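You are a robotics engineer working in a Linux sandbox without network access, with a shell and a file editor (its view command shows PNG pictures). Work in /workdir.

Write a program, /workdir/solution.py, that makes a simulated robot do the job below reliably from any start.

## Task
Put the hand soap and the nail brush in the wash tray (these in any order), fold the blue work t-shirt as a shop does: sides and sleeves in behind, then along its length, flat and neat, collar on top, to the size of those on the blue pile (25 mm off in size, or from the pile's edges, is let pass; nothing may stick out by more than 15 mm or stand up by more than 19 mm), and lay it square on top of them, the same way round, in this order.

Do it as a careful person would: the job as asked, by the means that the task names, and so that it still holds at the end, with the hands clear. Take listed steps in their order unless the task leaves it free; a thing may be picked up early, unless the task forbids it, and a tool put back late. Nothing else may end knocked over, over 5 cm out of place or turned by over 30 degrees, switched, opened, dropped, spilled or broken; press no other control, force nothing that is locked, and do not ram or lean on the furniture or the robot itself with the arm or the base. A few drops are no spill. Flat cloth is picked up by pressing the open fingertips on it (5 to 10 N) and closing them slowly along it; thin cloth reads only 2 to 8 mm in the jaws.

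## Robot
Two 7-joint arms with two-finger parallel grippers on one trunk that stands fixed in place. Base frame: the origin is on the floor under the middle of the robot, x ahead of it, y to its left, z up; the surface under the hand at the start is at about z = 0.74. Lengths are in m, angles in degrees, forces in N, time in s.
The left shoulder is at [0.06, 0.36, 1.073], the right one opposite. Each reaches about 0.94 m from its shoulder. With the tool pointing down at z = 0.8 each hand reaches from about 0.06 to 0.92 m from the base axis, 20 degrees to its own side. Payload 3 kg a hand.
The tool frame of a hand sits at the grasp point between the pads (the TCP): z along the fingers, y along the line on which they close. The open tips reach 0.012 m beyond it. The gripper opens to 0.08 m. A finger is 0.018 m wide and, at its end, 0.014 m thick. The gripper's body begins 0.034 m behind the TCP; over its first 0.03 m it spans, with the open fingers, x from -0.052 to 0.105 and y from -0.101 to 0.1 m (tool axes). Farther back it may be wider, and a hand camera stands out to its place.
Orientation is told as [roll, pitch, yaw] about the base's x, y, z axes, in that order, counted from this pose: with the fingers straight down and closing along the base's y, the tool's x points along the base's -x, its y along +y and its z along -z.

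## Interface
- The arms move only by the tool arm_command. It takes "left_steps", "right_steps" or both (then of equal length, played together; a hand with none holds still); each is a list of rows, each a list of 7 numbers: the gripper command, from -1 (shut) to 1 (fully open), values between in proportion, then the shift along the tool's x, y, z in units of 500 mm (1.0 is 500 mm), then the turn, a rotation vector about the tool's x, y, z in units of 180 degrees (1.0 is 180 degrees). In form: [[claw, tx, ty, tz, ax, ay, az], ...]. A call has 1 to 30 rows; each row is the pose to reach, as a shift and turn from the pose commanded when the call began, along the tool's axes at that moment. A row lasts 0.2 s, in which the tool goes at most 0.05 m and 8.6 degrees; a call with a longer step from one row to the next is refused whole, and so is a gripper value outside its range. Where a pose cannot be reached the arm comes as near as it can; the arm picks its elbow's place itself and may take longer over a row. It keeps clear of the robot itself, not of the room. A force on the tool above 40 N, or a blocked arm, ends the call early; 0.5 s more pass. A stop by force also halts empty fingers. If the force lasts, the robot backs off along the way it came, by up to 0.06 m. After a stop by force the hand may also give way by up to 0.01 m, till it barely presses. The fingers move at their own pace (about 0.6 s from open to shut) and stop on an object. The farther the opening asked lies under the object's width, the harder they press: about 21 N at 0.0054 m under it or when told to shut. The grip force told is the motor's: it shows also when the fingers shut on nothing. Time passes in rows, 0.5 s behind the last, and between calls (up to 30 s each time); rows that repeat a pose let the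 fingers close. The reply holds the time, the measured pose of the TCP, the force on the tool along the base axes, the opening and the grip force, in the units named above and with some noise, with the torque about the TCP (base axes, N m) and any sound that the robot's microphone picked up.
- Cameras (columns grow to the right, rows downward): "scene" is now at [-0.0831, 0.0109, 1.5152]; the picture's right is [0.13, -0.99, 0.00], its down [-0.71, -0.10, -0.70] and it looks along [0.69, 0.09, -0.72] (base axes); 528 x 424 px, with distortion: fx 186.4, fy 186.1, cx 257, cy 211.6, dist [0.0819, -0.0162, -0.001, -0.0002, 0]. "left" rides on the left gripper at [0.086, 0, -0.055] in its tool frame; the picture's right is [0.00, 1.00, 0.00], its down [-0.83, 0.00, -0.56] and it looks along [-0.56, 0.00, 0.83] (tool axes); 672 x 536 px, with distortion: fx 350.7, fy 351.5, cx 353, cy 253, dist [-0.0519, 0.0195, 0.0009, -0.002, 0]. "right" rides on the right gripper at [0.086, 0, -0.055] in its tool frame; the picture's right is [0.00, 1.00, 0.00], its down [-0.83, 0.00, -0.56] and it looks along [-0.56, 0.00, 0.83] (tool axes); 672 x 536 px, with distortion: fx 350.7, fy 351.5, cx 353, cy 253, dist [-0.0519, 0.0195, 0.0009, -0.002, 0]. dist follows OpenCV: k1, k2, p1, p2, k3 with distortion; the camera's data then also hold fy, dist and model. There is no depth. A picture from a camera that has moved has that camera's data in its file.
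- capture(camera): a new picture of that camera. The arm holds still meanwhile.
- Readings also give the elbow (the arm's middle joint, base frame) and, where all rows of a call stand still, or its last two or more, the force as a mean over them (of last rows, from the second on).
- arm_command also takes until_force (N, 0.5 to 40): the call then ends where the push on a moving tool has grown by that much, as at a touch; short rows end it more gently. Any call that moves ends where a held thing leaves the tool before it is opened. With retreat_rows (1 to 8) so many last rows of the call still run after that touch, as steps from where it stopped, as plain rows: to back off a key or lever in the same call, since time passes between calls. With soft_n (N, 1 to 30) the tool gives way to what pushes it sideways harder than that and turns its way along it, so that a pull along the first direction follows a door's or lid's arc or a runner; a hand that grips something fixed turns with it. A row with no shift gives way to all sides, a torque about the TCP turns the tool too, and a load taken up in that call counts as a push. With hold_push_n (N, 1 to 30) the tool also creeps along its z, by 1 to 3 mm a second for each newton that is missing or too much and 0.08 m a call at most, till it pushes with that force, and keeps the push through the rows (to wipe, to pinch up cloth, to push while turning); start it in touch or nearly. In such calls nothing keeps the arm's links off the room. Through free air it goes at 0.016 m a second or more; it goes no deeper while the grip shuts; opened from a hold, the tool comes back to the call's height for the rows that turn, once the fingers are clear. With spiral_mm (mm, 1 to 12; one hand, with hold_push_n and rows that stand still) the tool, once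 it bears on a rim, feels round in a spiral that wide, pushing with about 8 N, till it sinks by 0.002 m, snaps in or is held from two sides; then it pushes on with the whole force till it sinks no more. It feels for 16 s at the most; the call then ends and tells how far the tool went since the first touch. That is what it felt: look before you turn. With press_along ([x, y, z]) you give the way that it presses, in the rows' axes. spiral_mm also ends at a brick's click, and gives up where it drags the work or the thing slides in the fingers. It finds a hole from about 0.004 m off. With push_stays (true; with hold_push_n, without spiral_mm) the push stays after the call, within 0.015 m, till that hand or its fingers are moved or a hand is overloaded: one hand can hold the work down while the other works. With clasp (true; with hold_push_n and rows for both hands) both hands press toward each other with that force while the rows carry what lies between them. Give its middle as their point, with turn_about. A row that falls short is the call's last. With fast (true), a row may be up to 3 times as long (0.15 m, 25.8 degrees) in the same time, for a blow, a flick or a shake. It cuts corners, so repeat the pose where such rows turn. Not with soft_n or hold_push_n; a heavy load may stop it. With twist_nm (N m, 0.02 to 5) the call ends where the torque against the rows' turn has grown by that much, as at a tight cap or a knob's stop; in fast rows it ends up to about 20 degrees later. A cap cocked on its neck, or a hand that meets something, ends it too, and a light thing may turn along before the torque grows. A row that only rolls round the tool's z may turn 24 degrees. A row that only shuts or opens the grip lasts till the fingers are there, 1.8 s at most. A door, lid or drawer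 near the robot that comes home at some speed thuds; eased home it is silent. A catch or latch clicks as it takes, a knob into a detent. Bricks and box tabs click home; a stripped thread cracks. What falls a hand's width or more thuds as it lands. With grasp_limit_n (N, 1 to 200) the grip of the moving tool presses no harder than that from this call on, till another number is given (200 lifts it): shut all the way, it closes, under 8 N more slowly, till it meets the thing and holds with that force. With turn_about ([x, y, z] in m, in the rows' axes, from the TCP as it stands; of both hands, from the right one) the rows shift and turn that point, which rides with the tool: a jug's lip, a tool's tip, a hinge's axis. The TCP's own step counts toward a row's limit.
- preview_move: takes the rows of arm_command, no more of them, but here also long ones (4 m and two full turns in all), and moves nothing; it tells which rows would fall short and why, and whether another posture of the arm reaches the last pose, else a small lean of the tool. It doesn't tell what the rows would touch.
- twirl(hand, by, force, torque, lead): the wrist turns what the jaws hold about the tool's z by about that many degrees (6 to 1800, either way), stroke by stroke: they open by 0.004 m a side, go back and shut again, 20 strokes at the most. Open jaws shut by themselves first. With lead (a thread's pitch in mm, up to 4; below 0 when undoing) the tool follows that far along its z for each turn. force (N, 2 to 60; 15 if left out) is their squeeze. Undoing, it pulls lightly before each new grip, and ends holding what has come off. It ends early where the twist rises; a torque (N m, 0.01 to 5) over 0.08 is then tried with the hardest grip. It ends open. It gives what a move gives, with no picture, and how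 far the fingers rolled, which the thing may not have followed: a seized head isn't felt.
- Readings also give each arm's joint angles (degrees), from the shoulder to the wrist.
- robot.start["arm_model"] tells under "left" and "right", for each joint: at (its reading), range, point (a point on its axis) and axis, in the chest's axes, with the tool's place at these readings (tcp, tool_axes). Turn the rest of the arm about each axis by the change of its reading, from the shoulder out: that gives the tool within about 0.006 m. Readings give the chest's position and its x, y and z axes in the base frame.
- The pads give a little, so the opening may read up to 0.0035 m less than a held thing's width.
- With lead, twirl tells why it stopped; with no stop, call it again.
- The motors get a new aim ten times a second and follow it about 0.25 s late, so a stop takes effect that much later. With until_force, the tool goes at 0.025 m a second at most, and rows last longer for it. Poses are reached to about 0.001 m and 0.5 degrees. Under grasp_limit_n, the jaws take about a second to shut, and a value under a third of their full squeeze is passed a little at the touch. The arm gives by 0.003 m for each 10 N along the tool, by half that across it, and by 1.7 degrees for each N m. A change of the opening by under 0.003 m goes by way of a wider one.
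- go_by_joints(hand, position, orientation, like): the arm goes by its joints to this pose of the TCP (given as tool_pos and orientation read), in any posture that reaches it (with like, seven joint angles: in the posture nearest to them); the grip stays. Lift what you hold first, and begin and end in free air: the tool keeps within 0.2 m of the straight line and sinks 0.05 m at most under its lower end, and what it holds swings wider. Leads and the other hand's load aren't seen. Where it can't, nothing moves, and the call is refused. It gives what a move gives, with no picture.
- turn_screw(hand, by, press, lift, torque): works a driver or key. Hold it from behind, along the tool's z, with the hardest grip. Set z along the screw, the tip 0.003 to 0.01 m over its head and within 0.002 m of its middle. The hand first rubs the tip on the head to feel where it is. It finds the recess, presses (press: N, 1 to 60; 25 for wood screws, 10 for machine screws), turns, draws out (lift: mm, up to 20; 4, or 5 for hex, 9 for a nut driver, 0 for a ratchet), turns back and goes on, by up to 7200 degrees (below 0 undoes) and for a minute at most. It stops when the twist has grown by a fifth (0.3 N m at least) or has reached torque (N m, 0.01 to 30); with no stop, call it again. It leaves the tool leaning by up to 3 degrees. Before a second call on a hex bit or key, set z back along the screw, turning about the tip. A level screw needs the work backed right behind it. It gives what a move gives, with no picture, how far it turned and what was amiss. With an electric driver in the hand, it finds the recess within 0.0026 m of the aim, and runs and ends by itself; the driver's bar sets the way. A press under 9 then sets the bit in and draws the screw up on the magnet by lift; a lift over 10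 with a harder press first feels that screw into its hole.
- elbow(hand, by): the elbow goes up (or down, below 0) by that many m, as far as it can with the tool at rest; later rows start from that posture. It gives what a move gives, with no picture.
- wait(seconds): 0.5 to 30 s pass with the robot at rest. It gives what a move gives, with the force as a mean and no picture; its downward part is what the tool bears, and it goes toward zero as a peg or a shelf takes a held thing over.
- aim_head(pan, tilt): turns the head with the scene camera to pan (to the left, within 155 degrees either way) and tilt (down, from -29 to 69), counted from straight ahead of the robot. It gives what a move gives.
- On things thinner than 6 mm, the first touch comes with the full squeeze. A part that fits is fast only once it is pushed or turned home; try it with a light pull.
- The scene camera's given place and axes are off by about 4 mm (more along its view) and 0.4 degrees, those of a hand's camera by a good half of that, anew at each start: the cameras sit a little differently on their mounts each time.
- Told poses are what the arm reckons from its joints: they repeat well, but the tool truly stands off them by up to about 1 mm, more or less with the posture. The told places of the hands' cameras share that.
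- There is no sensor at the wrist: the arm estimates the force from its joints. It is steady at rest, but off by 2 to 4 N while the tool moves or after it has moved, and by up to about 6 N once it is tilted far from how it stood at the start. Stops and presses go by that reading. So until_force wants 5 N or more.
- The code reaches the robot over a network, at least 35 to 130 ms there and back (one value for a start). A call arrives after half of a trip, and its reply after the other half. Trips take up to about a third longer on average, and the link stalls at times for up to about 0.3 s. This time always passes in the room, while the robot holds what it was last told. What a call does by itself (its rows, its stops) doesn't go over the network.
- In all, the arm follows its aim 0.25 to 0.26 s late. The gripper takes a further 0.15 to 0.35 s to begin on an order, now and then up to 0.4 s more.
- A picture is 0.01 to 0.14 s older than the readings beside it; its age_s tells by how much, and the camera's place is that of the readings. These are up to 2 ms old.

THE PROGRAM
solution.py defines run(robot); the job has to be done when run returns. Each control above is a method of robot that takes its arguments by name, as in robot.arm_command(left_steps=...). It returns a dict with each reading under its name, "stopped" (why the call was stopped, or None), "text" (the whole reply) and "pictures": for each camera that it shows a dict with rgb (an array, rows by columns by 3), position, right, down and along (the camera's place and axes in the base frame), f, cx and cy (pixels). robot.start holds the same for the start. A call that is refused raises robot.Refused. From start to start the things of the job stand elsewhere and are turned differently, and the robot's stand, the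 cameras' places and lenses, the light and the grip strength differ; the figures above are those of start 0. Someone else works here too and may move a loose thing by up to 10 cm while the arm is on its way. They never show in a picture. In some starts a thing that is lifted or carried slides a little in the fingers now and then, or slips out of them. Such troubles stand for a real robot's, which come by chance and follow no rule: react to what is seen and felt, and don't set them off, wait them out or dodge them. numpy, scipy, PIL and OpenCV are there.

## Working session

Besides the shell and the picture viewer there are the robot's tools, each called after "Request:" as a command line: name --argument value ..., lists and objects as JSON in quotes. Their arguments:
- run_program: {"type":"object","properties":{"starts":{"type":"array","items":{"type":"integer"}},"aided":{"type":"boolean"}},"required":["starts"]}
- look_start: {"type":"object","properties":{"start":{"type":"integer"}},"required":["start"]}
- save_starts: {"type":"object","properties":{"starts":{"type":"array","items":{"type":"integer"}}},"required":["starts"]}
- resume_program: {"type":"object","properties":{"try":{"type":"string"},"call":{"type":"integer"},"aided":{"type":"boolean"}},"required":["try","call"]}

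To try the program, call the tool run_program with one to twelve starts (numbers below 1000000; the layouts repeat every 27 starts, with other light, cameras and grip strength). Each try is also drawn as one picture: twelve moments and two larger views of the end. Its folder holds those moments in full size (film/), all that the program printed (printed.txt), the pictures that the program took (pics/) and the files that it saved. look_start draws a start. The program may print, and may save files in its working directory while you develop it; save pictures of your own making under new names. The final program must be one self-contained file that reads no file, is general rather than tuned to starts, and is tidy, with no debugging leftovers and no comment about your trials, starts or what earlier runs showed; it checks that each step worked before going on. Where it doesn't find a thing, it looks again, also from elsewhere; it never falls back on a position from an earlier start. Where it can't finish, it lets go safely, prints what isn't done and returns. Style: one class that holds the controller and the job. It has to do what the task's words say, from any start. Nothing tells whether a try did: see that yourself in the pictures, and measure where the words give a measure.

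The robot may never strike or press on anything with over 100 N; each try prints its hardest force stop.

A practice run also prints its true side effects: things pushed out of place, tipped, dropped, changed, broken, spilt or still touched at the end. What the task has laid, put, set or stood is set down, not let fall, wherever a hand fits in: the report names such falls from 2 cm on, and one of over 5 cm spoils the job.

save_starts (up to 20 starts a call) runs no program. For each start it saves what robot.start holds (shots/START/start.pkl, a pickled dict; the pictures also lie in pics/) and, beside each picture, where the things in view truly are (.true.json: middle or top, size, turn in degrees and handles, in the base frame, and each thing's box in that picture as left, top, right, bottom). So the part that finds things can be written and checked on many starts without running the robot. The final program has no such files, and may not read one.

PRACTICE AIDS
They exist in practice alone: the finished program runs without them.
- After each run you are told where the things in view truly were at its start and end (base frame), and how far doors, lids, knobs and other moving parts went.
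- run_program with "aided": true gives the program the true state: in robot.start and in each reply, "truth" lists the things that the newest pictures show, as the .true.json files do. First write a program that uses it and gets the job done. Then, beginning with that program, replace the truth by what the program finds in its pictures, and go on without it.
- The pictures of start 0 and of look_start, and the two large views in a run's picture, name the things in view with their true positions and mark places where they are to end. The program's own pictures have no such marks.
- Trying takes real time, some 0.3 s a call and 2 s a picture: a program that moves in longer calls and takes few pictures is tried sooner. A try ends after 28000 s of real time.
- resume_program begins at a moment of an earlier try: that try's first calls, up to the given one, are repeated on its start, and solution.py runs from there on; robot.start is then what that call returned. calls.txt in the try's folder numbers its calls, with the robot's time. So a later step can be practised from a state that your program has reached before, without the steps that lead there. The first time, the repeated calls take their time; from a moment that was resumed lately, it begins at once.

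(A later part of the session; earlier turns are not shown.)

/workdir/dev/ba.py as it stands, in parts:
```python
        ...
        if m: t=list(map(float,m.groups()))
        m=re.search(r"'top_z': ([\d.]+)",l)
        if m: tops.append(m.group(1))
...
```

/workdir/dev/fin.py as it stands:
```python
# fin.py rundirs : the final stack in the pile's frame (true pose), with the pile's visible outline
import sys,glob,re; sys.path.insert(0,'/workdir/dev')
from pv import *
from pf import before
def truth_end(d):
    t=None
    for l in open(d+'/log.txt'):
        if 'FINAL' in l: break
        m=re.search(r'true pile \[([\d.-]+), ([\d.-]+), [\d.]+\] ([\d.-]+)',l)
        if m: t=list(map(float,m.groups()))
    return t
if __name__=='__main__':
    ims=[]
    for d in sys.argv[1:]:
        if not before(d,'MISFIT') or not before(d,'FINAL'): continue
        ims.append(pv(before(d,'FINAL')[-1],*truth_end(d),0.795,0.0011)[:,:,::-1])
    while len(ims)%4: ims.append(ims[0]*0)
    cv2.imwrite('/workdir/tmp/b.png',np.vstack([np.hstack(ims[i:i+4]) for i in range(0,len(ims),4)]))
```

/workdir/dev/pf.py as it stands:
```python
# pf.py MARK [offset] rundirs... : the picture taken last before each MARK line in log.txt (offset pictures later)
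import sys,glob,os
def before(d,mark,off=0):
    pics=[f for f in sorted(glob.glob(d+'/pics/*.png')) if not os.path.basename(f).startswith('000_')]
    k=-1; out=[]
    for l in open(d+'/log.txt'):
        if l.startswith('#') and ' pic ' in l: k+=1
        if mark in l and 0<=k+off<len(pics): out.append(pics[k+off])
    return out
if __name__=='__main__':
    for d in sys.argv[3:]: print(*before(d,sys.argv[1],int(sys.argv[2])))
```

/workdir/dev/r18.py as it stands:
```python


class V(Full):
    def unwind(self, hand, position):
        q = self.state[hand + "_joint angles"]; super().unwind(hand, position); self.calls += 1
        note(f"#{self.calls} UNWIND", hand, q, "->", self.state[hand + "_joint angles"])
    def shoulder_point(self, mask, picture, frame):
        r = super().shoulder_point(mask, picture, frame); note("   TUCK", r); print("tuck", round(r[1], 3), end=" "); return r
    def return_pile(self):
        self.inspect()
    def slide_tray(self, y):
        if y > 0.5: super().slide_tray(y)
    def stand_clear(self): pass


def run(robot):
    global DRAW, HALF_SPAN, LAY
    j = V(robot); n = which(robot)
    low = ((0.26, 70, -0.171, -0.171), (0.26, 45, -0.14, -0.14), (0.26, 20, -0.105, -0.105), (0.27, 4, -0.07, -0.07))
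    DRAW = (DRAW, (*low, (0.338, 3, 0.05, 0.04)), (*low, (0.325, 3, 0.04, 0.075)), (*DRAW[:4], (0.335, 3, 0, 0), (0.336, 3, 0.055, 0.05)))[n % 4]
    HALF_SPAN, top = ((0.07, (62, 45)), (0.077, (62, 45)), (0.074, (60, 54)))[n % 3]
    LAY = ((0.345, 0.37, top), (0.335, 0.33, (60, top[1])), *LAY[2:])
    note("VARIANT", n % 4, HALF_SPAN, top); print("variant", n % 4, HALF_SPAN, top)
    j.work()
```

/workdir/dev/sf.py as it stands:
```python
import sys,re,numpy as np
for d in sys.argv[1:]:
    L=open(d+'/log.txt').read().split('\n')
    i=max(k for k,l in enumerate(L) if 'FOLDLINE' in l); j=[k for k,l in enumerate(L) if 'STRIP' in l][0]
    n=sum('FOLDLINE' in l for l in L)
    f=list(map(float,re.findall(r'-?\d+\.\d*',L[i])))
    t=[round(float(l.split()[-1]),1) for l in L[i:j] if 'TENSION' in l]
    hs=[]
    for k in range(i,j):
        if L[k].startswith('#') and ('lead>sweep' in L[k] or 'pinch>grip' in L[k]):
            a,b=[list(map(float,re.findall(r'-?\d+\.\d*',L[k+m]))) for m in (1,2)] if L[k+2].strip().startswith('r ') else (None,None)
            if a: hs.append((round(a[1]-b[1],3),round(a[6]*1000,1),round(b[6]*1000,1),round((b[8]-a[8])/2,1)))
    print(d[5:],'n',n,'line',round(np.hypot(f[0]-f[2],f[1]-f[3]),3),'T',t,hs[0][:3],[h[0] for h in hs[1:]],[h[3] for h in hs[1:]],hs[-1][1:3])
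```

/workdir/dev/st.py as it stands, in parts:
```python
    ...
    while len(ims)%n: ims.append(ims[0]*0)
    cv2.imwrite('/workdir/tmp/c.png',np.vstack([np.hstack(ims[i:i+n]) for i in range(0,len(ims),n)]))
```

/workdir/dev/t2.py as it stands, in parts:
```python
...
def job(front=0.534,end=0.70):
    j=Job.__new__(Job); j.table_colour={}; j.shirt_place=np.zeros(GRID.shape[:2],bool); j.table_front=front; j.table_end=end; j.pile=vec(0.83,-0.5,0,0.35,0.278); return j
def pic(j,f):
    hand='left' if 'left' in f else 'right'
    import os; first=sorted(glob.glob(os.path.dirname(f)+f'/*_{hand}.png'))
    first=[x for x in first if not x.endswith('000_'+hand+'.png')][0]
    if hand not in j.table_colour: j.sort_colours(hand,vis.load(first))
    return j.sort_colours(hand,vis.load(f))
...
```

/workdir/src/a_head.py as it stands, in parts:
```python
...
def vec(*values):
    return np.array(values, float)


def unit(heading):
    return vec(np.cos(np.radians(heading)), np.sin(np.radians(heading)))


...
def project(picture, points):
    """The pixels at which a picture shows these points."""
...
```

Request:
run_program --starts '[0,1,2,3,4,5,6,7,8,9,10,11]' --aided true

```text
start 0: the program ran to its end; ended at 260 s after 130 calls; force stops 0; side effects: wash tray was pushed out of place; shop pile was pushed out of place; picture: runs/038_start0/film.png
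truly, at the start (base frame, m): hand soap middle [0.604, -0.107, 0.752], turned -89.0 degrees; wash tray top [0.695, 0.33, 0.744], turned -90.0 degrees; nail brush middle [0.621, -0.206, 0.753], turned -115.0 degrees; blue work t-shirt middle [0.768, -0.025, 0.764], its own corners (two of the hem, then the upper outer ends) [[0.737, 0.151, 0.75], [0.764, 0.064, 0.741], [0.823, 0.102, 0.741], [0.798, 0.022, 0.784]], the middle of its top edge [0.762, 0.011, 0.776], 22% lying open; wash tray middle [0.695, 0.33, 0.751], turned -90.0 degrees; folded blue t-shirt middle [0.803, -0.542, 0.769], turned -97.0 degrees; folded blue t-shirt middle [0.807, -0.555, 0.749], turned -99.0 degrees
truly, at the end (base frame, m): hand soap middle [0.726, 0.665, 0.756], turned -90.0 degrees; wash tray top [0.696, 0.665, 0.744], turned -90.0 degrees; nail brush middle [0.66, 0.664, 0.757], turned -90.0 degrees; blue work t-shirt middle [0.624, -0.346, 0.792], its own corners (two of the hem, then the upper outer ends) [[0.701, -0.217, 0.791], [0.776, -0.313, 0.79], [0.693, -0.314, 0.784], [0.71, -0.296, 0.795]], the middle of its top edge [0.771, -0.244, 0.781], 29% lying open; folded blue t-shirt middle [0.64, -0.33, 0.769], turned -53.0 degrees; folded blue t-shirt middle [0.642, -0.34, 0.749], turned -56.0 degrees
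variant 0 0.07 (62, 45)
tuck 0.033 tuck 0.003 strip [  0.708  -0.106 -88.443   0.686   0.277]
misfit (array([0.001, 0.016, 0.008, 0.004]), array([0.012, 0.006, 0.003, 0.017]))

start 1: the program ran to its end; ended at 259 s after 130 calls; force stops 0; side effects: shop pile was pushed out of place; wash tray was pushed out of place; picture: runs/038_start1/film.png
truly, at the start (base frame, m): hand soap middle [0.606, -0.103, 0.752], turned -61.0 degrees; wash tray top [0.695, 0.33, 0.744], turned -90.0 degrees; nail brush middle [0.589, -0.272, 0.753], turned -77.0 degrees; blue work t-shirt middle [0.768, -0.025, 0.764], its own corners (two of the hem, then the upper outer ends) [[0.737, 0.151, 0.75], [0.764, 0.064, 0.741], [0.823, 0.102, 0.741], [0.798, 0.022, 0.784]], the middle of its top edge [0.762, 0.011, 0.776], 22% lying open; wash tray middle [0.695, 0.33, 0.751], turned -90.0 degrees; folded blue t-shirt middle [0.821, -0.409, 0.769], turned -90.0 degrees; folded blue t-shirt middle [0.827, -0.418, 0.749], turned -93.0 degrees
truly, at the end (base frame, m): hand soap middle [0.722, 0.653, 0.756], turned -90.0 degrees; wash tray top [0.697, 0.658, 0.744], turned -90.0 degrees; nail brush middle [0.659, 0.656, 0.757], turned -90.0 degrees; blue work t-shirt middle [0.614, -0.355, 0.791], its own corners (two of the hem, then the upper outer ends) [[0.701, -0.197, 0.79], [0.76, -0.315, 0.788], [0.675, -0.3, 0.784], [0.697, -0.346, 0.795]], the middle of its top edge [0.754, -0.251, 0.781], 28% lying open; folded blue t-shirt middle [0.629, -0.336, 0.769], turned -53.0 degrees; folded blue t-shirt middle [0.631, -0.347, 0.749], turned -56.0 degrees
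variant 1 0.077 (62, 45)
tuck 0.036 tuck -0.007 strip [  0.689  -0.114 -89.682   0.691   0.262]
misfit (array([0.003, 0.025, 0.011, 0.004]), array([0.005, 0.01 , 0.004, 0.012]))

start 2: the program ran to its end; ended at 259 s after 130 calls; force stops 0; side effects: wash tray was pushed out of place; shop pile was pushed out of place; picture: runs/038_start2/film.png
truly, at the start (base frame, m): hand soap middle [0.591, -0.099, 0.752], turned -73.0 degrees; wash tray top [0.695, 0.33, 0.744], turned -90.0 degrees; nail brush middle [0.585, -0.294, 0.753], turned -99.0 degrees; blue work t-shirt middle [0.768, -0.025, 0.764], its own corners (two of the hem, then the upper outer ends) [[0.737, 0.15, 0.75], [0.764, 0.064, 0.741], [0.823, 0.102, 0.741], [0.798, 0.021, 0.784]], the middle of its top edge [0.762, 0.011, 0.776], 22% lying open; wash tray middle [0.695, 0.33, 0.751], turned -90.0 degrees
truly, at the end (base frame, m): hand soap middle [0.723, 0.663, 0.756], turned -92.0 degrees; wash tray top [0.695, 0.664, 0.744], turned -90.0 degrees; nail brush middle [0.66, 0.664, 0.757], turned -90.0 degrees; blue work t-shirt middle [0.606, -0.339, 0.792], its own corners (two of the hem, then the upper outer ends) [[0.681, -0.202, 0.788], [0.749, -0.309, 0.794], [0.683, -0.308, 0.788], [0.686, -0.267, 0.798]], the middle of its top edge [0.759, -0.246, 0.781], 29% lying open; folded blue t-shirt middle [0.628, -0.334, 0.769], turned -53.0 degrees; folded blue t-shirt middle [0.63, -0.345, 0.749], turned -56.0 degrees
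variant 2 0.074 (60, 54)
tuck 0.035 tuck 0.025 strip [  0.69   -0.122 -88.447   0.687   0.273]
misfit (array([0.013, 0.003, 0.008, 0.009]), array([0.007, 0.005, 0.002, 0.014]))

start 3: the program ran to its end; ended at 275 s after 130 calls; force stops 0; side effects: shop pile was pushed out of place; wash tray was pushed out of place; picture: runs/038_start3/film.png
truly, at the start (base frame, m): hand soap middle [0.617, -0.145, 0.752], turned -98.0 degrees; wash tray top [0.695, 0.33, 0.744], turned -90.0 degrees; nail brush middle [0.69, -0.271, 0.753], turned -102.0 degrees; blue work t-shirt middle [0.768, -0.025, 0.764], its own corners (two of the hem, then the upper outer ends) [[0.737, 0.15, 0.75], [0.764, 0.064, 0.741], [0.823, 0.102, 0.741], [0.798, 0.021, 0.784]], the middle of its top edge [0.762, 0.011, 0.776], 22% lying open; wash tray middle [0.695, 0.33, 0.751], turned -90.0 degrees
truly, at the end (base frame, m): hand soap middle [0.725, 0.655, 0.756], turned -89.0 degrees; wash tray top [0.696, 0.659, 0.744], turned -90.0 degrees; nail brush middle [0.658, 0.658, 0.757], turned -90.0 degrees; blue work t-shirt middle [0.616, -0.349, 0.793], its own corners (two of the hem, then the upper outer ends) [[0.687, -0.242, 0.807], [0.783, -0.319, 0.792], [0.687, -0.319, 0.798], [0.699, -0.287, 0.797]], the middle of its top edge [0.757, -0.243, 0.781], 28% lying open; folded blue t-shirt middle [0.631, -0.338, 0.769], turned -52.0 degrees; folded blue t-shirt middle [0.633, -0.346, 0.749], turned -54.0 degrees
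variant 3 0.07 (62, 45)
tuck 0.022 tuck 0.0 strip [  0.696  -0.121 -89.359   0.686   0.272]
misfit (array([0.004, 0.013, 0.008, 0.006]), array([0.011, 0.005, 0.002, 0.015]))

start 4: the program ran to its end; ended at 287 s after 143 calls; force stops 0; side effects: shop pile was pushed out of place; wash tray was pushed out of place; picture: runs/038_start4/film.png
truly, at the start (base frame, m): hand soap middle [0.667, -0.247, 0.752], turned -103.0 degrees; wash tray top [0.695, 0.33, 0.744], turned -90.0 degrees; nail brush middle [0.585, -0.322, 0.753], turned -85.0 degrees; blue work t-shirt middle [0.768, -0.025, 0.764], its own corners (two of the hem, then the upper outer ends) [[0.737, 0.15, 0.75], [0.764, 0.064, 0.741], [0.823, 0.102, 0.741], [0.798, 0.021, 0.784]], the middle of its top edge [0.762, 0.011, 0.776], 22% lying open; wash tray middle [0.695, 0.33, 0.751], turned -90.0 degrees
truly, at the end (base frame, m): hand soap middle [0.722, 0.654, 0.756], turned -90.0 degrees; wash tray top [0.696, 0.66, 0.744], turned -90.0 degrees; nail brush middle [0.66, 0.659, 0.757], turned -90.0 degrees; blue work t-shirt middle [0.617, -0.338, 0.792], its own corners (two of the hem, then the upper outer ends) [[0.688, -0.167, 0.788], [0.775, -0.308, 0.789], [0.684, -0.285, 0.785], [0.683, -0.319, 0.799]], the middle of its top edge [0.748, -0.228, 0.781], 28% lying open; folded blue t-shirt middle [0.64, -0.325, 0.769], turned -53.0 degrees; folded blue t-shirt middle [0.643, -0.335, 0.749], turned -56.0 degrees
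variant 0 0.077 (62, 45)
tuck 0.024 tuck 0.003 strip [  0.682  -0.121 -89.538   0.695   0.266]
misfit (array([ 0.008,  0.007,  0.01 , -0.001]), array([0.01 , 0.006, 0.005, 0.017]))

start 5: the program ran to its end; ended at 294 s after 143 calls; force stops 0; side effects: shop pile was pushed out of place; wash tray was pushed out of place; picture: runs/038_start5/film.png
truly, at the start (base frame, m): hand soap middle [0.675, -0.236, 0.752], turned -81.0 degrees; wash tray top [0.695, 0.33, 0.744], turned -90.0 degrees; nail brush middle [0.591, -0.269, 0.753], turned -115.0 degrees; blue work t-shirt middle [0.768, -0.025, 0.764], its own corners (two of the hem, then the upper outer ends) [[0.737, 0.15, 0.75], [0.764, 0.064, 0.741], [0.823, 0.102, 0.741], [0.798, 0.021, 0.784]], the middle of its top edge [0.762, 0.011, 0.776], 22% lying open; wash tray middle [0.695, 0.33, 0.751], turned -90.0 degrees
truly, at the end (base frame, m): hand soap middle [0.722, 0.663, 0.756], turned -90.0 degrees; wash tray top [0.695, 0.664, 0.744], turned -90.0 degrees; nail brush middle [0.659, 0.663, 0.757], turned -90.0 degrees; blue work t-shirt middle [0.611, -0.357, 0.793], its own corners (two of the hem, then the upper outer ends) [[0.69, -0.203, 0.792], [0.746, -0.318, 0.795], [0.665, -0.3, 0.784], [0.682, -0.304, 0.799]], the middle of its top edge [0.747, -0.245, 0.781], 29% lying open; folded blue t-shirt middle [0.622, -0.344, 0.769], turned -51.0 degrees; folded blue t-shirt middle [0.624, -0.354, 0.749], turned -54.0 degrees
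variant 1 0.074 (60, 54)
tuck 0.029 tuck -0.003 strip [  0.696  -0.122 -88.5     0.698   0.268]
misfit (array([0.004, 0.018, 0.008, 0.006]), array([0.012, 0.007, 0.003, 0.016]))

start 6: the program ran to its end; ended at 270 s after 130 calls; force stops 0; side effects: wash tray was pushed out of place; shop pile was pushed out of place; picture: runs/038_start6/film.png
truly, at the start (base frame, m): hand soap middle [0.608, -0.086, 0.752], turned -81.0 degrees; wash tray top [0.695, 0.33, 0.744], turned -90.0 degrees; nail brush middle [0.61, -0.217, 0.753], turned -84.0 degrees; blue work t-shirt middle [0.768, -0.025, 0.764], its own corners (two of the hem, then the upper outer ends) [[0.737, 0.15, 0.75], [0.764, 0.064, 0.741], [0.823, 0.102, 0.741], [0.798, 0.021, 0.784]], the middle of its top edge [0.762, 0.011, 0.776], 22% lying open; wash tray middle [0.695, 0.33, 0.751], turned -90.0 degrees; folded blue t-shirt middle [0.85, -0.462, 0.769], turned -94.0 degrees
truly, at the end (base frame, m): hand soap middle [0.723, 0.65, 0.756], turned -91.0 degrees; wash tray top [0.697, 0.655, 0.744], turned -90.0 degrees; nail brush middle [0.661, 0.653, 0.757], turned -90.0 degrees; blue work t-shirt middle [0.61, -0.35, 0.792], its own corners (two of the hem, then the upper outer ends) [[0.68, -0.213, 0.798], [0.755, -0.299, 0.791], [0.696, -0.33, 0.796], [0.685, -0.315, 0.804]], the middle of its top edge [0.755, -0.245, 0.781], 28% lying open; folded blue t-shirt middle [0.633, -0.334, 0.769], turned -53.0 degrees; folded blue t-shirt middle [0.634, -0.344, 0.749], turned -55.0 degrees
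variant 2 0.07 (62, 45)
tuck 0.019 tuck 0.009 strip [  0.69   -0.107 -89.071   0.682   0.268]
misfit (array([ 0.003,  0.01 ,  0.011, -0.002]), array([0.011, 0.002, 0.004, 0.017]))

start 7: the program ran to its end; ended at 260 s after 128 calls; force stops 0; side effects: wash tray was pushed out of place; shop pile was pushed out of place; picture: runs/038_start7/film.png
truly, at the start (base frame, m): hand soap middle [0.593, -0.199, 0.752], turned -76.0 degrees; wash tray top [0.695, 0.33, 0.744], turned -90.0 degrees; nail brush middle [0.585, -0.336, 0.753], turned -104.0 degrees; blue work t-shirt middle [0.768, -0.025, 0.764], its own corners (two of the hem, then the upper outer ends) [[0.737, 0.15, 0.75], [0.764, 0.064, 0.741], [0.823, 0.102, 0.741], [0.798, 0.021, 0.784]], the middle of its top edge [0.762, 0.011, 0.776], 22% lying open; wash tray middle [0.695, 0.33, 0.751], turned -90.0 degrees; folded blue t-shirt middle [0.831, -0.421, 0.769], turned -96.0 degrees
truly, at the end (base frame, m): hand soap middle [0.723, 0.643, 0.756], turned -90.0 degrees; wash tray top [0.696, 0.65, 0.744], turned -90.0 degrees; nail brush middle [0.655, 0.647, 0.757], turned -90.0 degrees; blue work t-shirt middle [0.619, -0.356, 0.792], its own corners (two of the hem, then the upper outer ends) [[0.698, -0.212, 0.785], [0.772, -0.325, 0.796], [0.693, -0.319, 0.787], [0.694, -0.31, 0.802]], the middle of its top edge [0.767, -0.259, 0.781], 28% lying open; folded blue t-shirt middle [0.634, -0.337, 0.769], turned -53.0 degrees; folded blue t-shirt middle [0.637, -0.343, 0.749], turned -55.0 degrees
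variant 3 0.077 (62, 45)
tuck -0.001 strip [  0.695  -0.104 -90.      0.676   0.266]
misfit (array([0.005, 0.019, 0.011, 0.003]), array([0.009, 0.004, 0.007, 0.015]))

start 8: the program ran to its end; ended at 262 s after 129 calls; force stops 0; side effects: wash tray was pushed out of place; shop pile was pushed out of place; picture: runs/038_start8/film.png
truly, at the start (base frame, m): hand soap middle [0.609, -0.075, 0.752], turned -69.0 degrees; wash tray top [0.695, 0.33, 0.744], turned -90.0 degrees; nail brush middle [0.633, -0.225, 0.753], turned -119.0 degrees; blue work t-shirt middle [0.768, -0.025, 0.764], its own corners (two of the hem, then the upper outer ends) [[0.737, 0.15, 0.75], [0.764, 0.064, 0.741], [0.823, 0.102, 0.741], [0.798, 0.021, 0.784]], the middle of its top edge [0.762, 0.011, 0.776], 22% lying open; wash tray middle [0.695, 0.33, 0.751], turned -90.0 degrees; folded blue t-shirt middle [0.776, -0.525, 0.769], turned -78.0 degrees; folded blue t-shirt middle [0.781, -0.526, 0.749], turned -81.0 degrees
truly, at the end (base frame, m): hand soap middle [0.725, 0.666, 0.756], turned -90.0 degrees; wash tray top [0.695, 0.667, 0.744], turned -90.0 degrees; nail brush middle [0.659, 0.665, 0.757], turned -90.0 degrees; blue work t-shirt middle [0.624, -0.338, 0.792], its own corners (two of the hem, then the upper outer ends) [[0.703, -0.192, 0.789], [0.785, -0.322, 0.787], [0.71, -0.309, 0.786], [0.705, -0.302, 0.8]], the middle of its top edge [0.764, -0.23, 0.781], 29% lying open; folded blue t-shirt middle [0.639, -0.327, 0.769], turned -56.0 degrees; folded blue t-shirt middle [0.643, -0.339, 0.749], turned -58.0 degrees
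variant 0 0.074 (60, 54)
tuck 0.035 tuck -0.0 strip [  0.688  -0.109 -89.027   0.69    0.269]
misfit (array([0.006, 0.019, 0.009, 0.008]), array([0.013, 0.003, 0.003, 0.015]))

start 9: the program ran to its end; ended at 269 s after 135 calls; force stops 1, the hardest at 40 N; side effects: wash tray was pushed out of place; shop pile was pushed out of place; picture: runs/038_start9/film.png
truly, at the start (base frame, m): hand soap middle [0.613, -0.108, 0.752], turned -87.0 degrees; wash tray top [0.695, 0.33, 0.744], turned -90.0 degrees; nail brush middle [0.612, -0.259, 0.753], turned -103.0 degrees; blue work t-shirt middle [0.768, -0.025, 0.764], its own corners (two of the hem, then the upper outer ends) [[0.737, 0.15, 0.75], [0.764, 0.064, 0.741], [0.823, 0.102, 0.741], [0.798, 0.021, 0.784]], the middle of its top edge [0.762, 0.011, 0.776], 22% lying open; wash tray middle [0.695, 0.33, 0.751], turned -90.0 degrees; folded blue t-shirt middle [0.835, -0.532, 0.769], turned -82.0 degrees; folded blue t-shirt middle [0.839, -0.531, 0.749], turned -84.0 degrees
truly, at the end (base frame, m): hand soap middle [0.722, 0.649, 0.756], turned -90.0 degrees; wash tray top [0.696, 0.657, 0.744], turned -90.0 degrees; nail brush middle [0.661, 0.656, 0.757], turned -90.0 degrees; blue work t-shirt middle [0.612, -0.346, 0.793], its own corners (two of the hem, then the upper outer ends) [[0.679, -0.233, 0.789], [0.769, -0.353, 0.804], [0.682, -0.316, 0.784], [0.709, -0.297, 0.793]], the middle of its top edge [0.77, -0.249, 0.781], 30% lying open; folded blue t-shirt middle [0.632, -0.33, 0.769], turned -53.0 degrees; folded blue t-shirt middle [0.636, -0.342, 0.749], turned -56.0 degrees
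variant 1 0.07 (62, 45)
tuck 0.054 tuck 0.032 strip [  0.688  -0.119 -88.977   0.681   0.269]
misfit (array([0.004, 0.019, 0.012, 0.007]), array([0.006, 0.009, 0.006, 0.021]))

start 10: the program ran to its end; ended at 292 s after 157 calls; force stops 0; side effects: shop pile was pushed out of place; wash tray was pushed out of place; picture: runs/038_start10/film.png
truly, at the start (base frame, m): hand soap middle [0.626, -0.198, 0.752], turned -69.0 degrees; wash tray top [0.695, 0.33, 0.744], turned -90.0 degrees; nail brush middle [0.6, -0.3, 0.753], turned -94.0 degrees; blue work t-shirt middle [0.768, -0.025, 0.764], its own corners (two of the hem, then the upper outer ends) [[0.737, 0.15, 0.75], [0.764, 0.064, 0.741], [0.823, 0.102, 0.741], [0.798, 0.021, 0.784]], the middle of its top edge [0.762, 0.011, 0.776], 22% lying open; wash tray middle [0.695, 0.33, 0.751], turned -90.0 degrees; folded blue t-shirt middle [0.8, -0.516, 0.769], turned -84.0 degrees; folded blue t-shirt middle [0.805, -0.518, 0.749], turned -87.0 degrees
truly, at the end (base frame, m): hand soap middle [0.718, 0.656, 0.756], turned -90.0 degrees; wash tray top [0.694, 0.662, 0.744], turned -90.0 degrees; nail brush middle [0.655, 0.674, 0.757], turned -91.0 degrees; blue work t-shirt middle [0.621, -0.333, 0.792], its own corners (two of the hem, then the upper outer ends) [[0.708, -0.212, 0.787], [0.791, -0.359, 0.793], [0.727, -0.304, 0.792], [0.703, -0.287, 0.787]], the middle of its top edge [0.769, -0.223, 0.781], 30% lying open; folded blue t-shirt middle [0.637, -0.325, 0.769], turned -55.0 degrees; folded blue t-shirt middle [0.643, -0.335, 0.749], turned -57.0 degrees
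variant 2 0.077 (62, 45)
tuck 0.021 tuck 0.006 strip [  0.691  -0.12  -88.835   0.687   0.272]
misfit (array([0.009, 0.015, 0.007, 0.013]), array([0.006, 0.009, 0.004, 0.016]))

start 11: the program ran to its end; ended at 272 s after 132 calls; force stops 0; side effects: shop pile was pushed out of place; wash tray was pushed out of place; picture: runs/038_start11/film.png
truly, at the start (base frame, m): hand soap middle [0.588, -0.08, 0.752], turned -93.0 degrees; wash tray top [0.695, 0.33, 0.744], turned -90.0 degrees; nail brush middle [0.592, -0.254, 0.753], turned -89.0 degrees; blue work t-shirt middle [0.768, -0.025, 0.764], its own corners (two of the hem, then the upper outer ends) [[0.737, 0.15, 0.75], [0.764, 0.064, 0.741], [0.823, 0.102, 0.741], [0.798, 0.021, 0.784]], the middle of its top edge [0.762, 0.011, 0.776], 22% lying open; wash tray middle [0.695, 0.33, 0.751], turned -90.0 degrees
truly, at the end (base frame, m): hand soap middle [0.722, 0.662, 0.756], turned -90.0 degrees; wash tray top [0.695, 0.662, 0.744], turned -90.0 degrees; nail brush middle [0.662, 0.661, 0.757], turned -90.0 degrees; blue work t-shirt middle [0.611, -0.345, 0.793], its own corners (two of the hem, then the upper outer ends) [[0.674, -0.171, 0.784], [0.752, -0.304, 0.794], [0.672, -0.275, 0.785], [0.681, -0.318, 0.798]], the middle of its top edge [0.753, -0.239, 0.781], 29% lying open; folded blue t-shirt middle [0.632, -0.334, 0.769], turned -53.0 degrees; folded blue t-shirt middle [0.633, -0.343, 0.749], turned -55.0 degrees
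variant 3 0.074 (60, 54)
tuck 0.022 tuck 0.02 tuck 0.021 strip [  0.693  -0.125 -88.833   0.691   0.269]
misfit (array([0.009, 0.011, 0.01 , 0.004]), array([0.01 , 0.006, 0.005, 0.019]))
```

```bash
cd /workdir; python dev/fin.py runs/038_start{0,3,6,9,1,4,7,10,2,5,8,11}; python dev/st.py runs/038_start{0,3,6,9,1,4,7,10,2,5,8,11}; python dev/sf.py runs/038_start{0,3,6,9,1,4,7,10,2,5,8,11} | cut -c1-50
```

```text
038_start0 pct 10/50/90/99 [12. 20. 25. 28.] true top [38]
038_start3 pct 10/50/90/99 [21. 28. 34. 37.] true top [40]
038_start6 pct 10/50/90/99 [14. 21. 29. 37.] true top [40]
038_start9 pct 10/50/90/99 [20. 29. 38. 44.] true top [44]
038_start1 pct 10/50/90/99 [26. 31. 39. 50.] true top [36]
038_start4 pct 10/50/90/99 [16. 23. 30. 44.] true top [42]
038_start7 pct 10/50/90/99 [24. 32. 41. 55.] true top [41]
038_start10 pct 10/50/90/99 [ 9. 20. 27. 31.] true top [41]
038_start2 pct 10/50/90/99 [15. 22. 31. 36.] true top [40]
038_start5 pct 10/50/90/99 [19. 26. 33. 38.] true top [44]
038_start8 pct 10/50/90/99 [21. 29. 37. 45.] true top [46]
038_start11 pct 10/50/90/99 [19. 26. 34. 39.] true top [38]
038_start0 n 1 line 0.576 T [6.1, 0.4] (0.643, 5.4
038_start3 n 1 line 0.596 T [5.8, 3.5] (0.643, 5.3
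038_start6 n 1 line 0.591 T [5.6, 3.1] (0.627, 4.8
038_start9 n 1 line 0.563 T [7.8, 1.7] (0.619, 4.6
038_start1 n 1 line 0.578 T [5.7, 2.4] (0.648, 4.5
038_start4 n 1 line 0.593 T [7.3, 3.1] (0.623, 4.3
038_start7 n 1 line 0.613 T [2.7, 2.5] (0.627, 4.6
038_start10 n 1 line 0.594 T [5.5, 2.1] (0.637, 4.
038_start2 n 1 line 0.587 T [6.0, 1.5] (0.607, 4.9
038_start5 n 1 line 0.597 T [6.8, 3.3] (0.64, 4.8,
038_start8 n 1 line 0.586 T [6.8, 2.5] (0.658, 4.7
038_start11 n 1 line 0.598 T [5.7, 3.0] (0.61, 5.0
```

View /workdir/tmp/b.png

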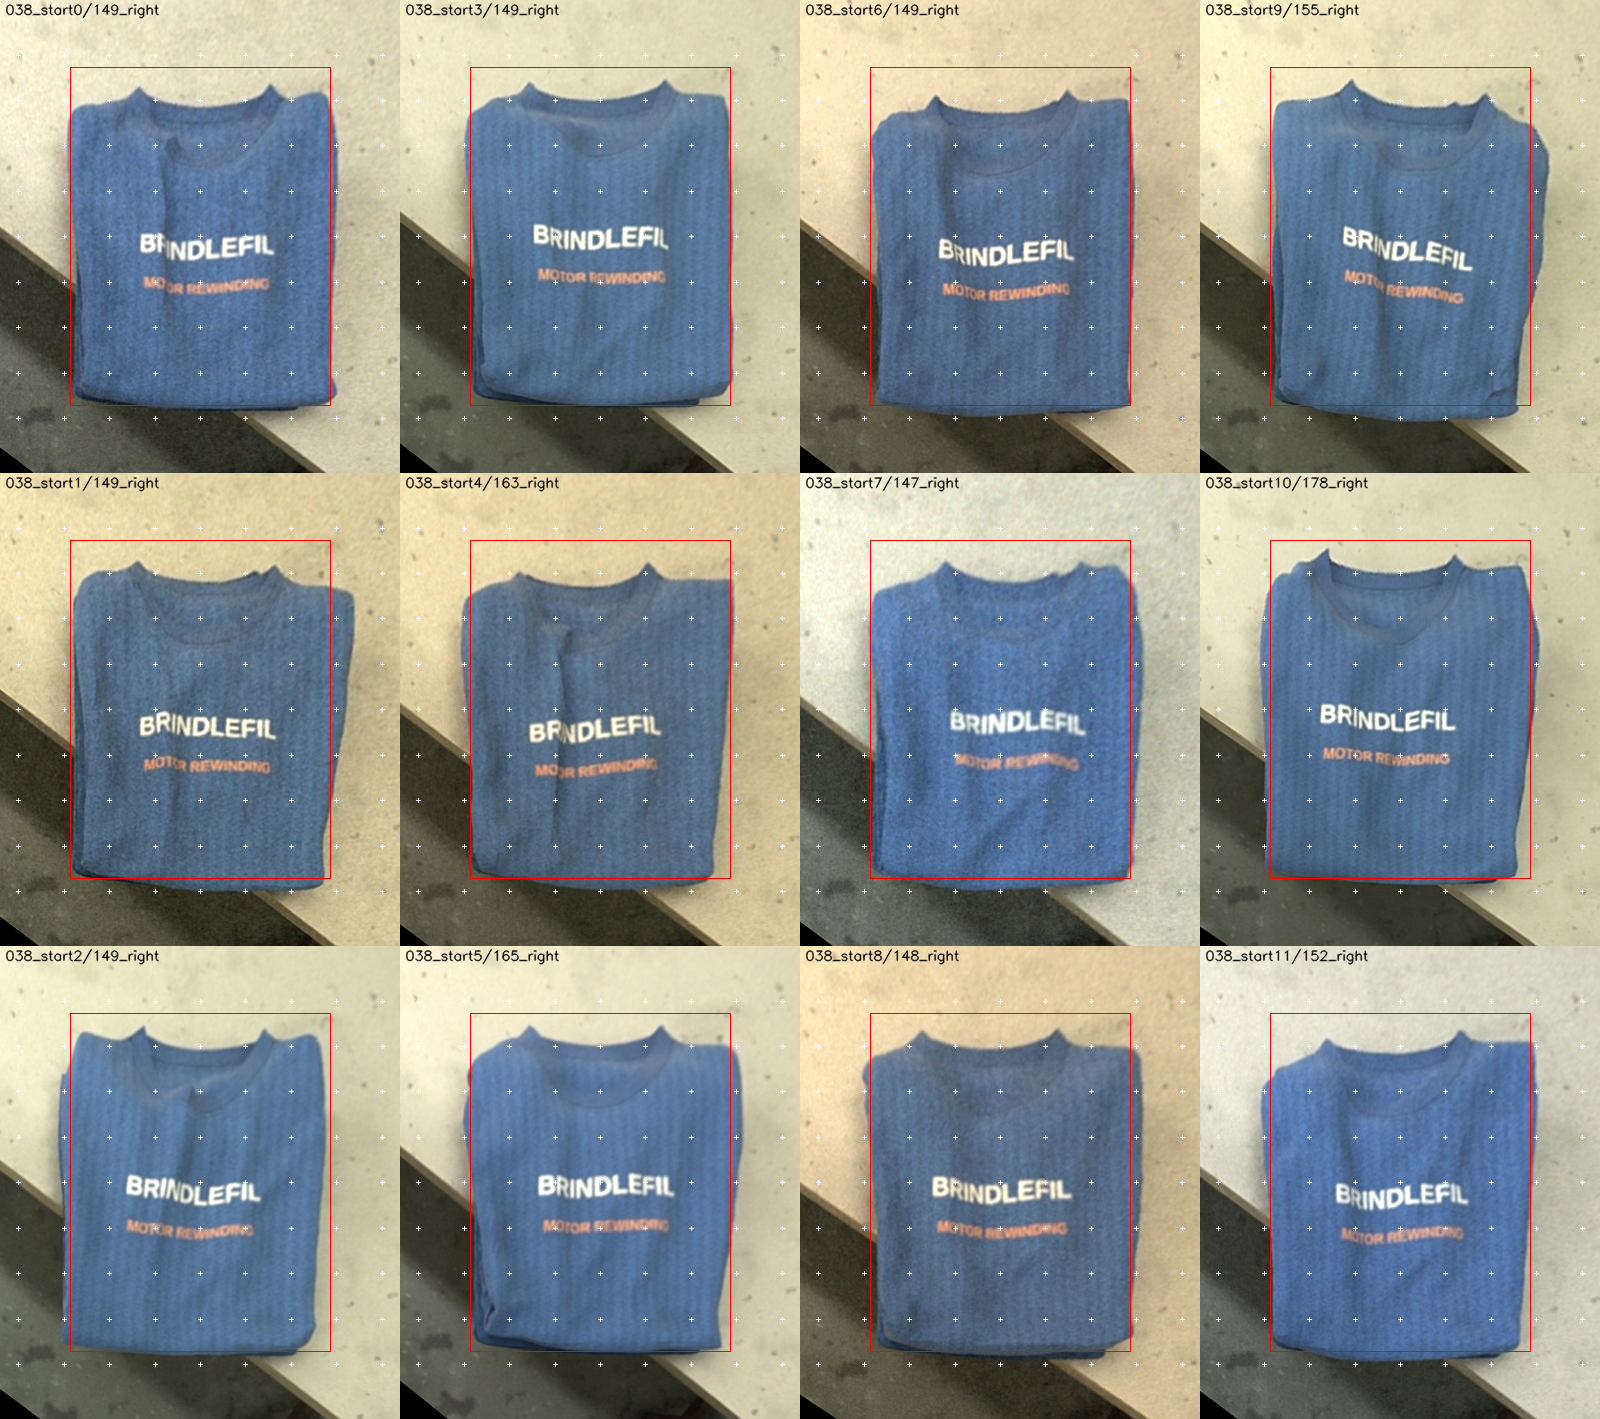

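```bash
cd /workdir; python - <<'EOF'
import cv2,numpy as np
im=cv2.imread('tmp/c.png'); h=im.shape[0]//6
cv2.imwrite('tmp/c2.png',np.vstack([im[(2*k+1)*h:(2*k+2)*h] for k in range(3)]))
EOF
```

```text
(no output)
```

View /workdir/tmp/c2.png

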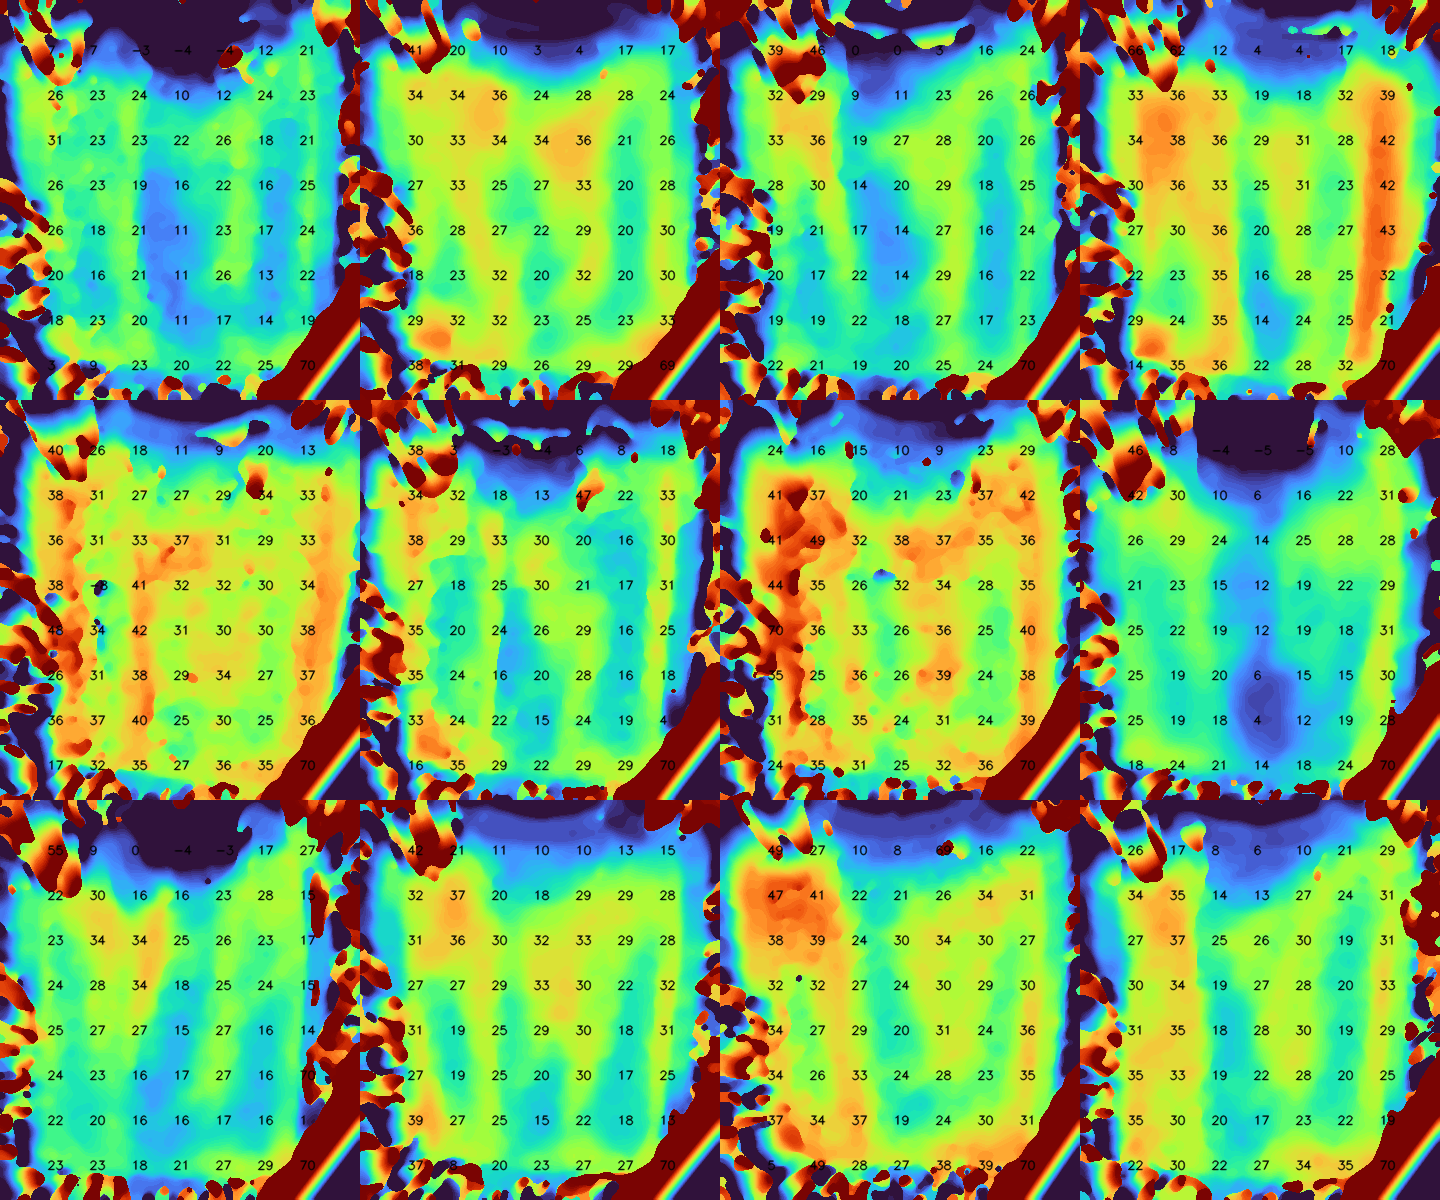

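```bash
cd /workdir; cat > dev/rl.py <<'EOF'
import sys,glob,re,time; sys.path.insert(0,'/workdir/dev')
from t2 import *
from pf import before
from fin import truth_end
def relief(pictures, frame, heights, R=0.0015, win=0.006, only='blue'):
    local=np.stack(np.meshgrid(np.arange(0.2,-0.22,-R),np.arange(0.19,-0.19,-R),indexing='ij'),-1)
    cells=frame[:2]+local@np.stack([unit(frame[2]),unit(frame[2]+90)])
    layers=[]
    for p in pictures:
        g=np.log(p['rgb'].astype(np.float32).mean(2)+5); g=cv2.GaussianBlur(g,(0,0),0.7)-cv2.GaussianBlur(g,(0,0),4)
        g/=np.sqrt(cv2.GaussianBlur(g*g,(0,0),5)+1e-4)
        ok=cv2.erode(ndimage.binary_fill_holes(p['masks'][only]).astype(np.uint8),np.ones((5,5)))
        layers.append(np.dstack([g*ok,ok]).astype(np.float32))
    score=[]
    for z in heights:
        P=np.dstack([cells,np.full(cells.shape[:2],z)])
        w=[cv2.remap(l,*project(p,P),cv2.INTER_LINEAR) for l,p in zip(layers,pictures)]
        s=sum(w[a][...,0]*w[b][...,0] for a in range(len(w)) for b in range(a))
        e=sum((w[a][...,0]*w[b][...,1])**2+(w[b][...,0]*w[a][...,1])**2 for a in range(len(w)) for b in range(a))/2
        score.append(cv2.GaussianBlur(s,(0,0),win/R)/(cv2.GaussianBlur(e,(0,0),win/R)+0.15))
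    score=np.array(score)
    return heights[score.argmax(0)],score.max(0),local
if __name__=='__main__':
    ims=[]
    for d in sys.argv[1:]:
        j=job(); ps=[pic(j,f) for f in before(d,'STEREO')[:3]]; fr=vec(*truth_end(d))
        t0=time.time(); H,S,local=relief(ps,fr,np.arange(0.77,0.85,0.0015)); t0=time.time()-t0
        Ht,St,_=relief(ps,fr,np.arange(0.72,0.76,0.001),R=0.0015,win=0.012,only='table'); bias=np.median(Ht[St>0.5])-0.74
        good=cv2.erode((S>0.45).astype(np.uint8),np.ones((5,5)))>0
        h=(H[good]-0.779-bias*0.85)*1000
        top=re.findall(r"'top_z': ([\d.]+)",open(d+'/log.txt').read())[-1:]
        print(d[5:],'bias',round(bias*1000,1),'area',round(good.sum()*0.0015**2,3),'pct',np.percentile(h,(50,99,99.8)).round(),'true',[round((float(x)-0.779)*1000) for x in top],round(t0,1))
        v=cv2.applyColorMap(np.clip((H-0.779-bias*0.85)*1000*255/56,0,255).astype(np.uint8),cv2.COLORMAP_TURBO); v[~good]=255
        cv2.putText(v,d[5:],(4,14),0,0.45,(0,0,0),1,cv2.LINE_AA); ims.append(v)
    while len(ims)%6: ims.append(ims[0]*0)
    cv2.imwrite('/workdir/tmp/c.png',np.vstack([np.hstack(ims[i:i+6]) for i in range(0,len(ims),6)]))
EOF
python dev/rl.py runs/038_start{0,3,6,9,1,4,7,10,2,5,8,11} runs/037_start{12,16,17,21,19,25}
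```

```text
038_start0 bias -1.0 area 0.077 pct [20. 28. 31.] true [38] 0.5
038_start3 bias -1.0 area 0.086 pct [28. 38. 43.] true [40] 0.5
038_start6 bias -1.0 area 0.083 pct [22. 37. 37.] true [40] 0.5
038_start9 bias 5.0 area 0.088 pct [24. 39. 41.] true [44] 0.5
038_start1 bias 8.0 area 0.035 pct [25. 35. 41.] true [36] 0.5
038_start4 bias 1.0 area 0.077 pct [23. 38. 43.] true [42] 0.5
038_start7 bias 13.0 area 0.049 pct [20. 35. 38.] true [41] 0.5
038_start10 bias -6.0 area 0.095 pct [25. 37. 37.] true [41] 0.5
038_start2 bias -4.0 area 0.088 pct [26. 39. 39.] true [40] 0.5
038_start5 bias 2.0 area 0.089 pct [24. 36. 37.] true [44] 0.5
038_start8 bias 6.0 area 0.082 pct [23. 37. 40.] true [46] 0.5
038_start11 bias 5.0 area 0.089 pct [23. 33. 35.] true [38] 0.5
037_start12 bias -5.0 area 0.088 pct [25. 46. 48.] true [50] 0.4
037_start16 bias -1.0 area 0.086 pct [26. 44. 46.] true [46] 0.5
037_start17 bias -4.0 area 0.073 pct [27. 47. 48.] true [53] 0.5
037_start21 bias -3.0 area 0.087 pct [27. 43. 48.] true [47] 0.5
037_start19 bias -1.0 area 0.087 pct [19. 35. 38.] true [46] 0.5
037_start25 bias -2.0 area 0.095 pct [32. 48. 50.] true [48] 0.5
```

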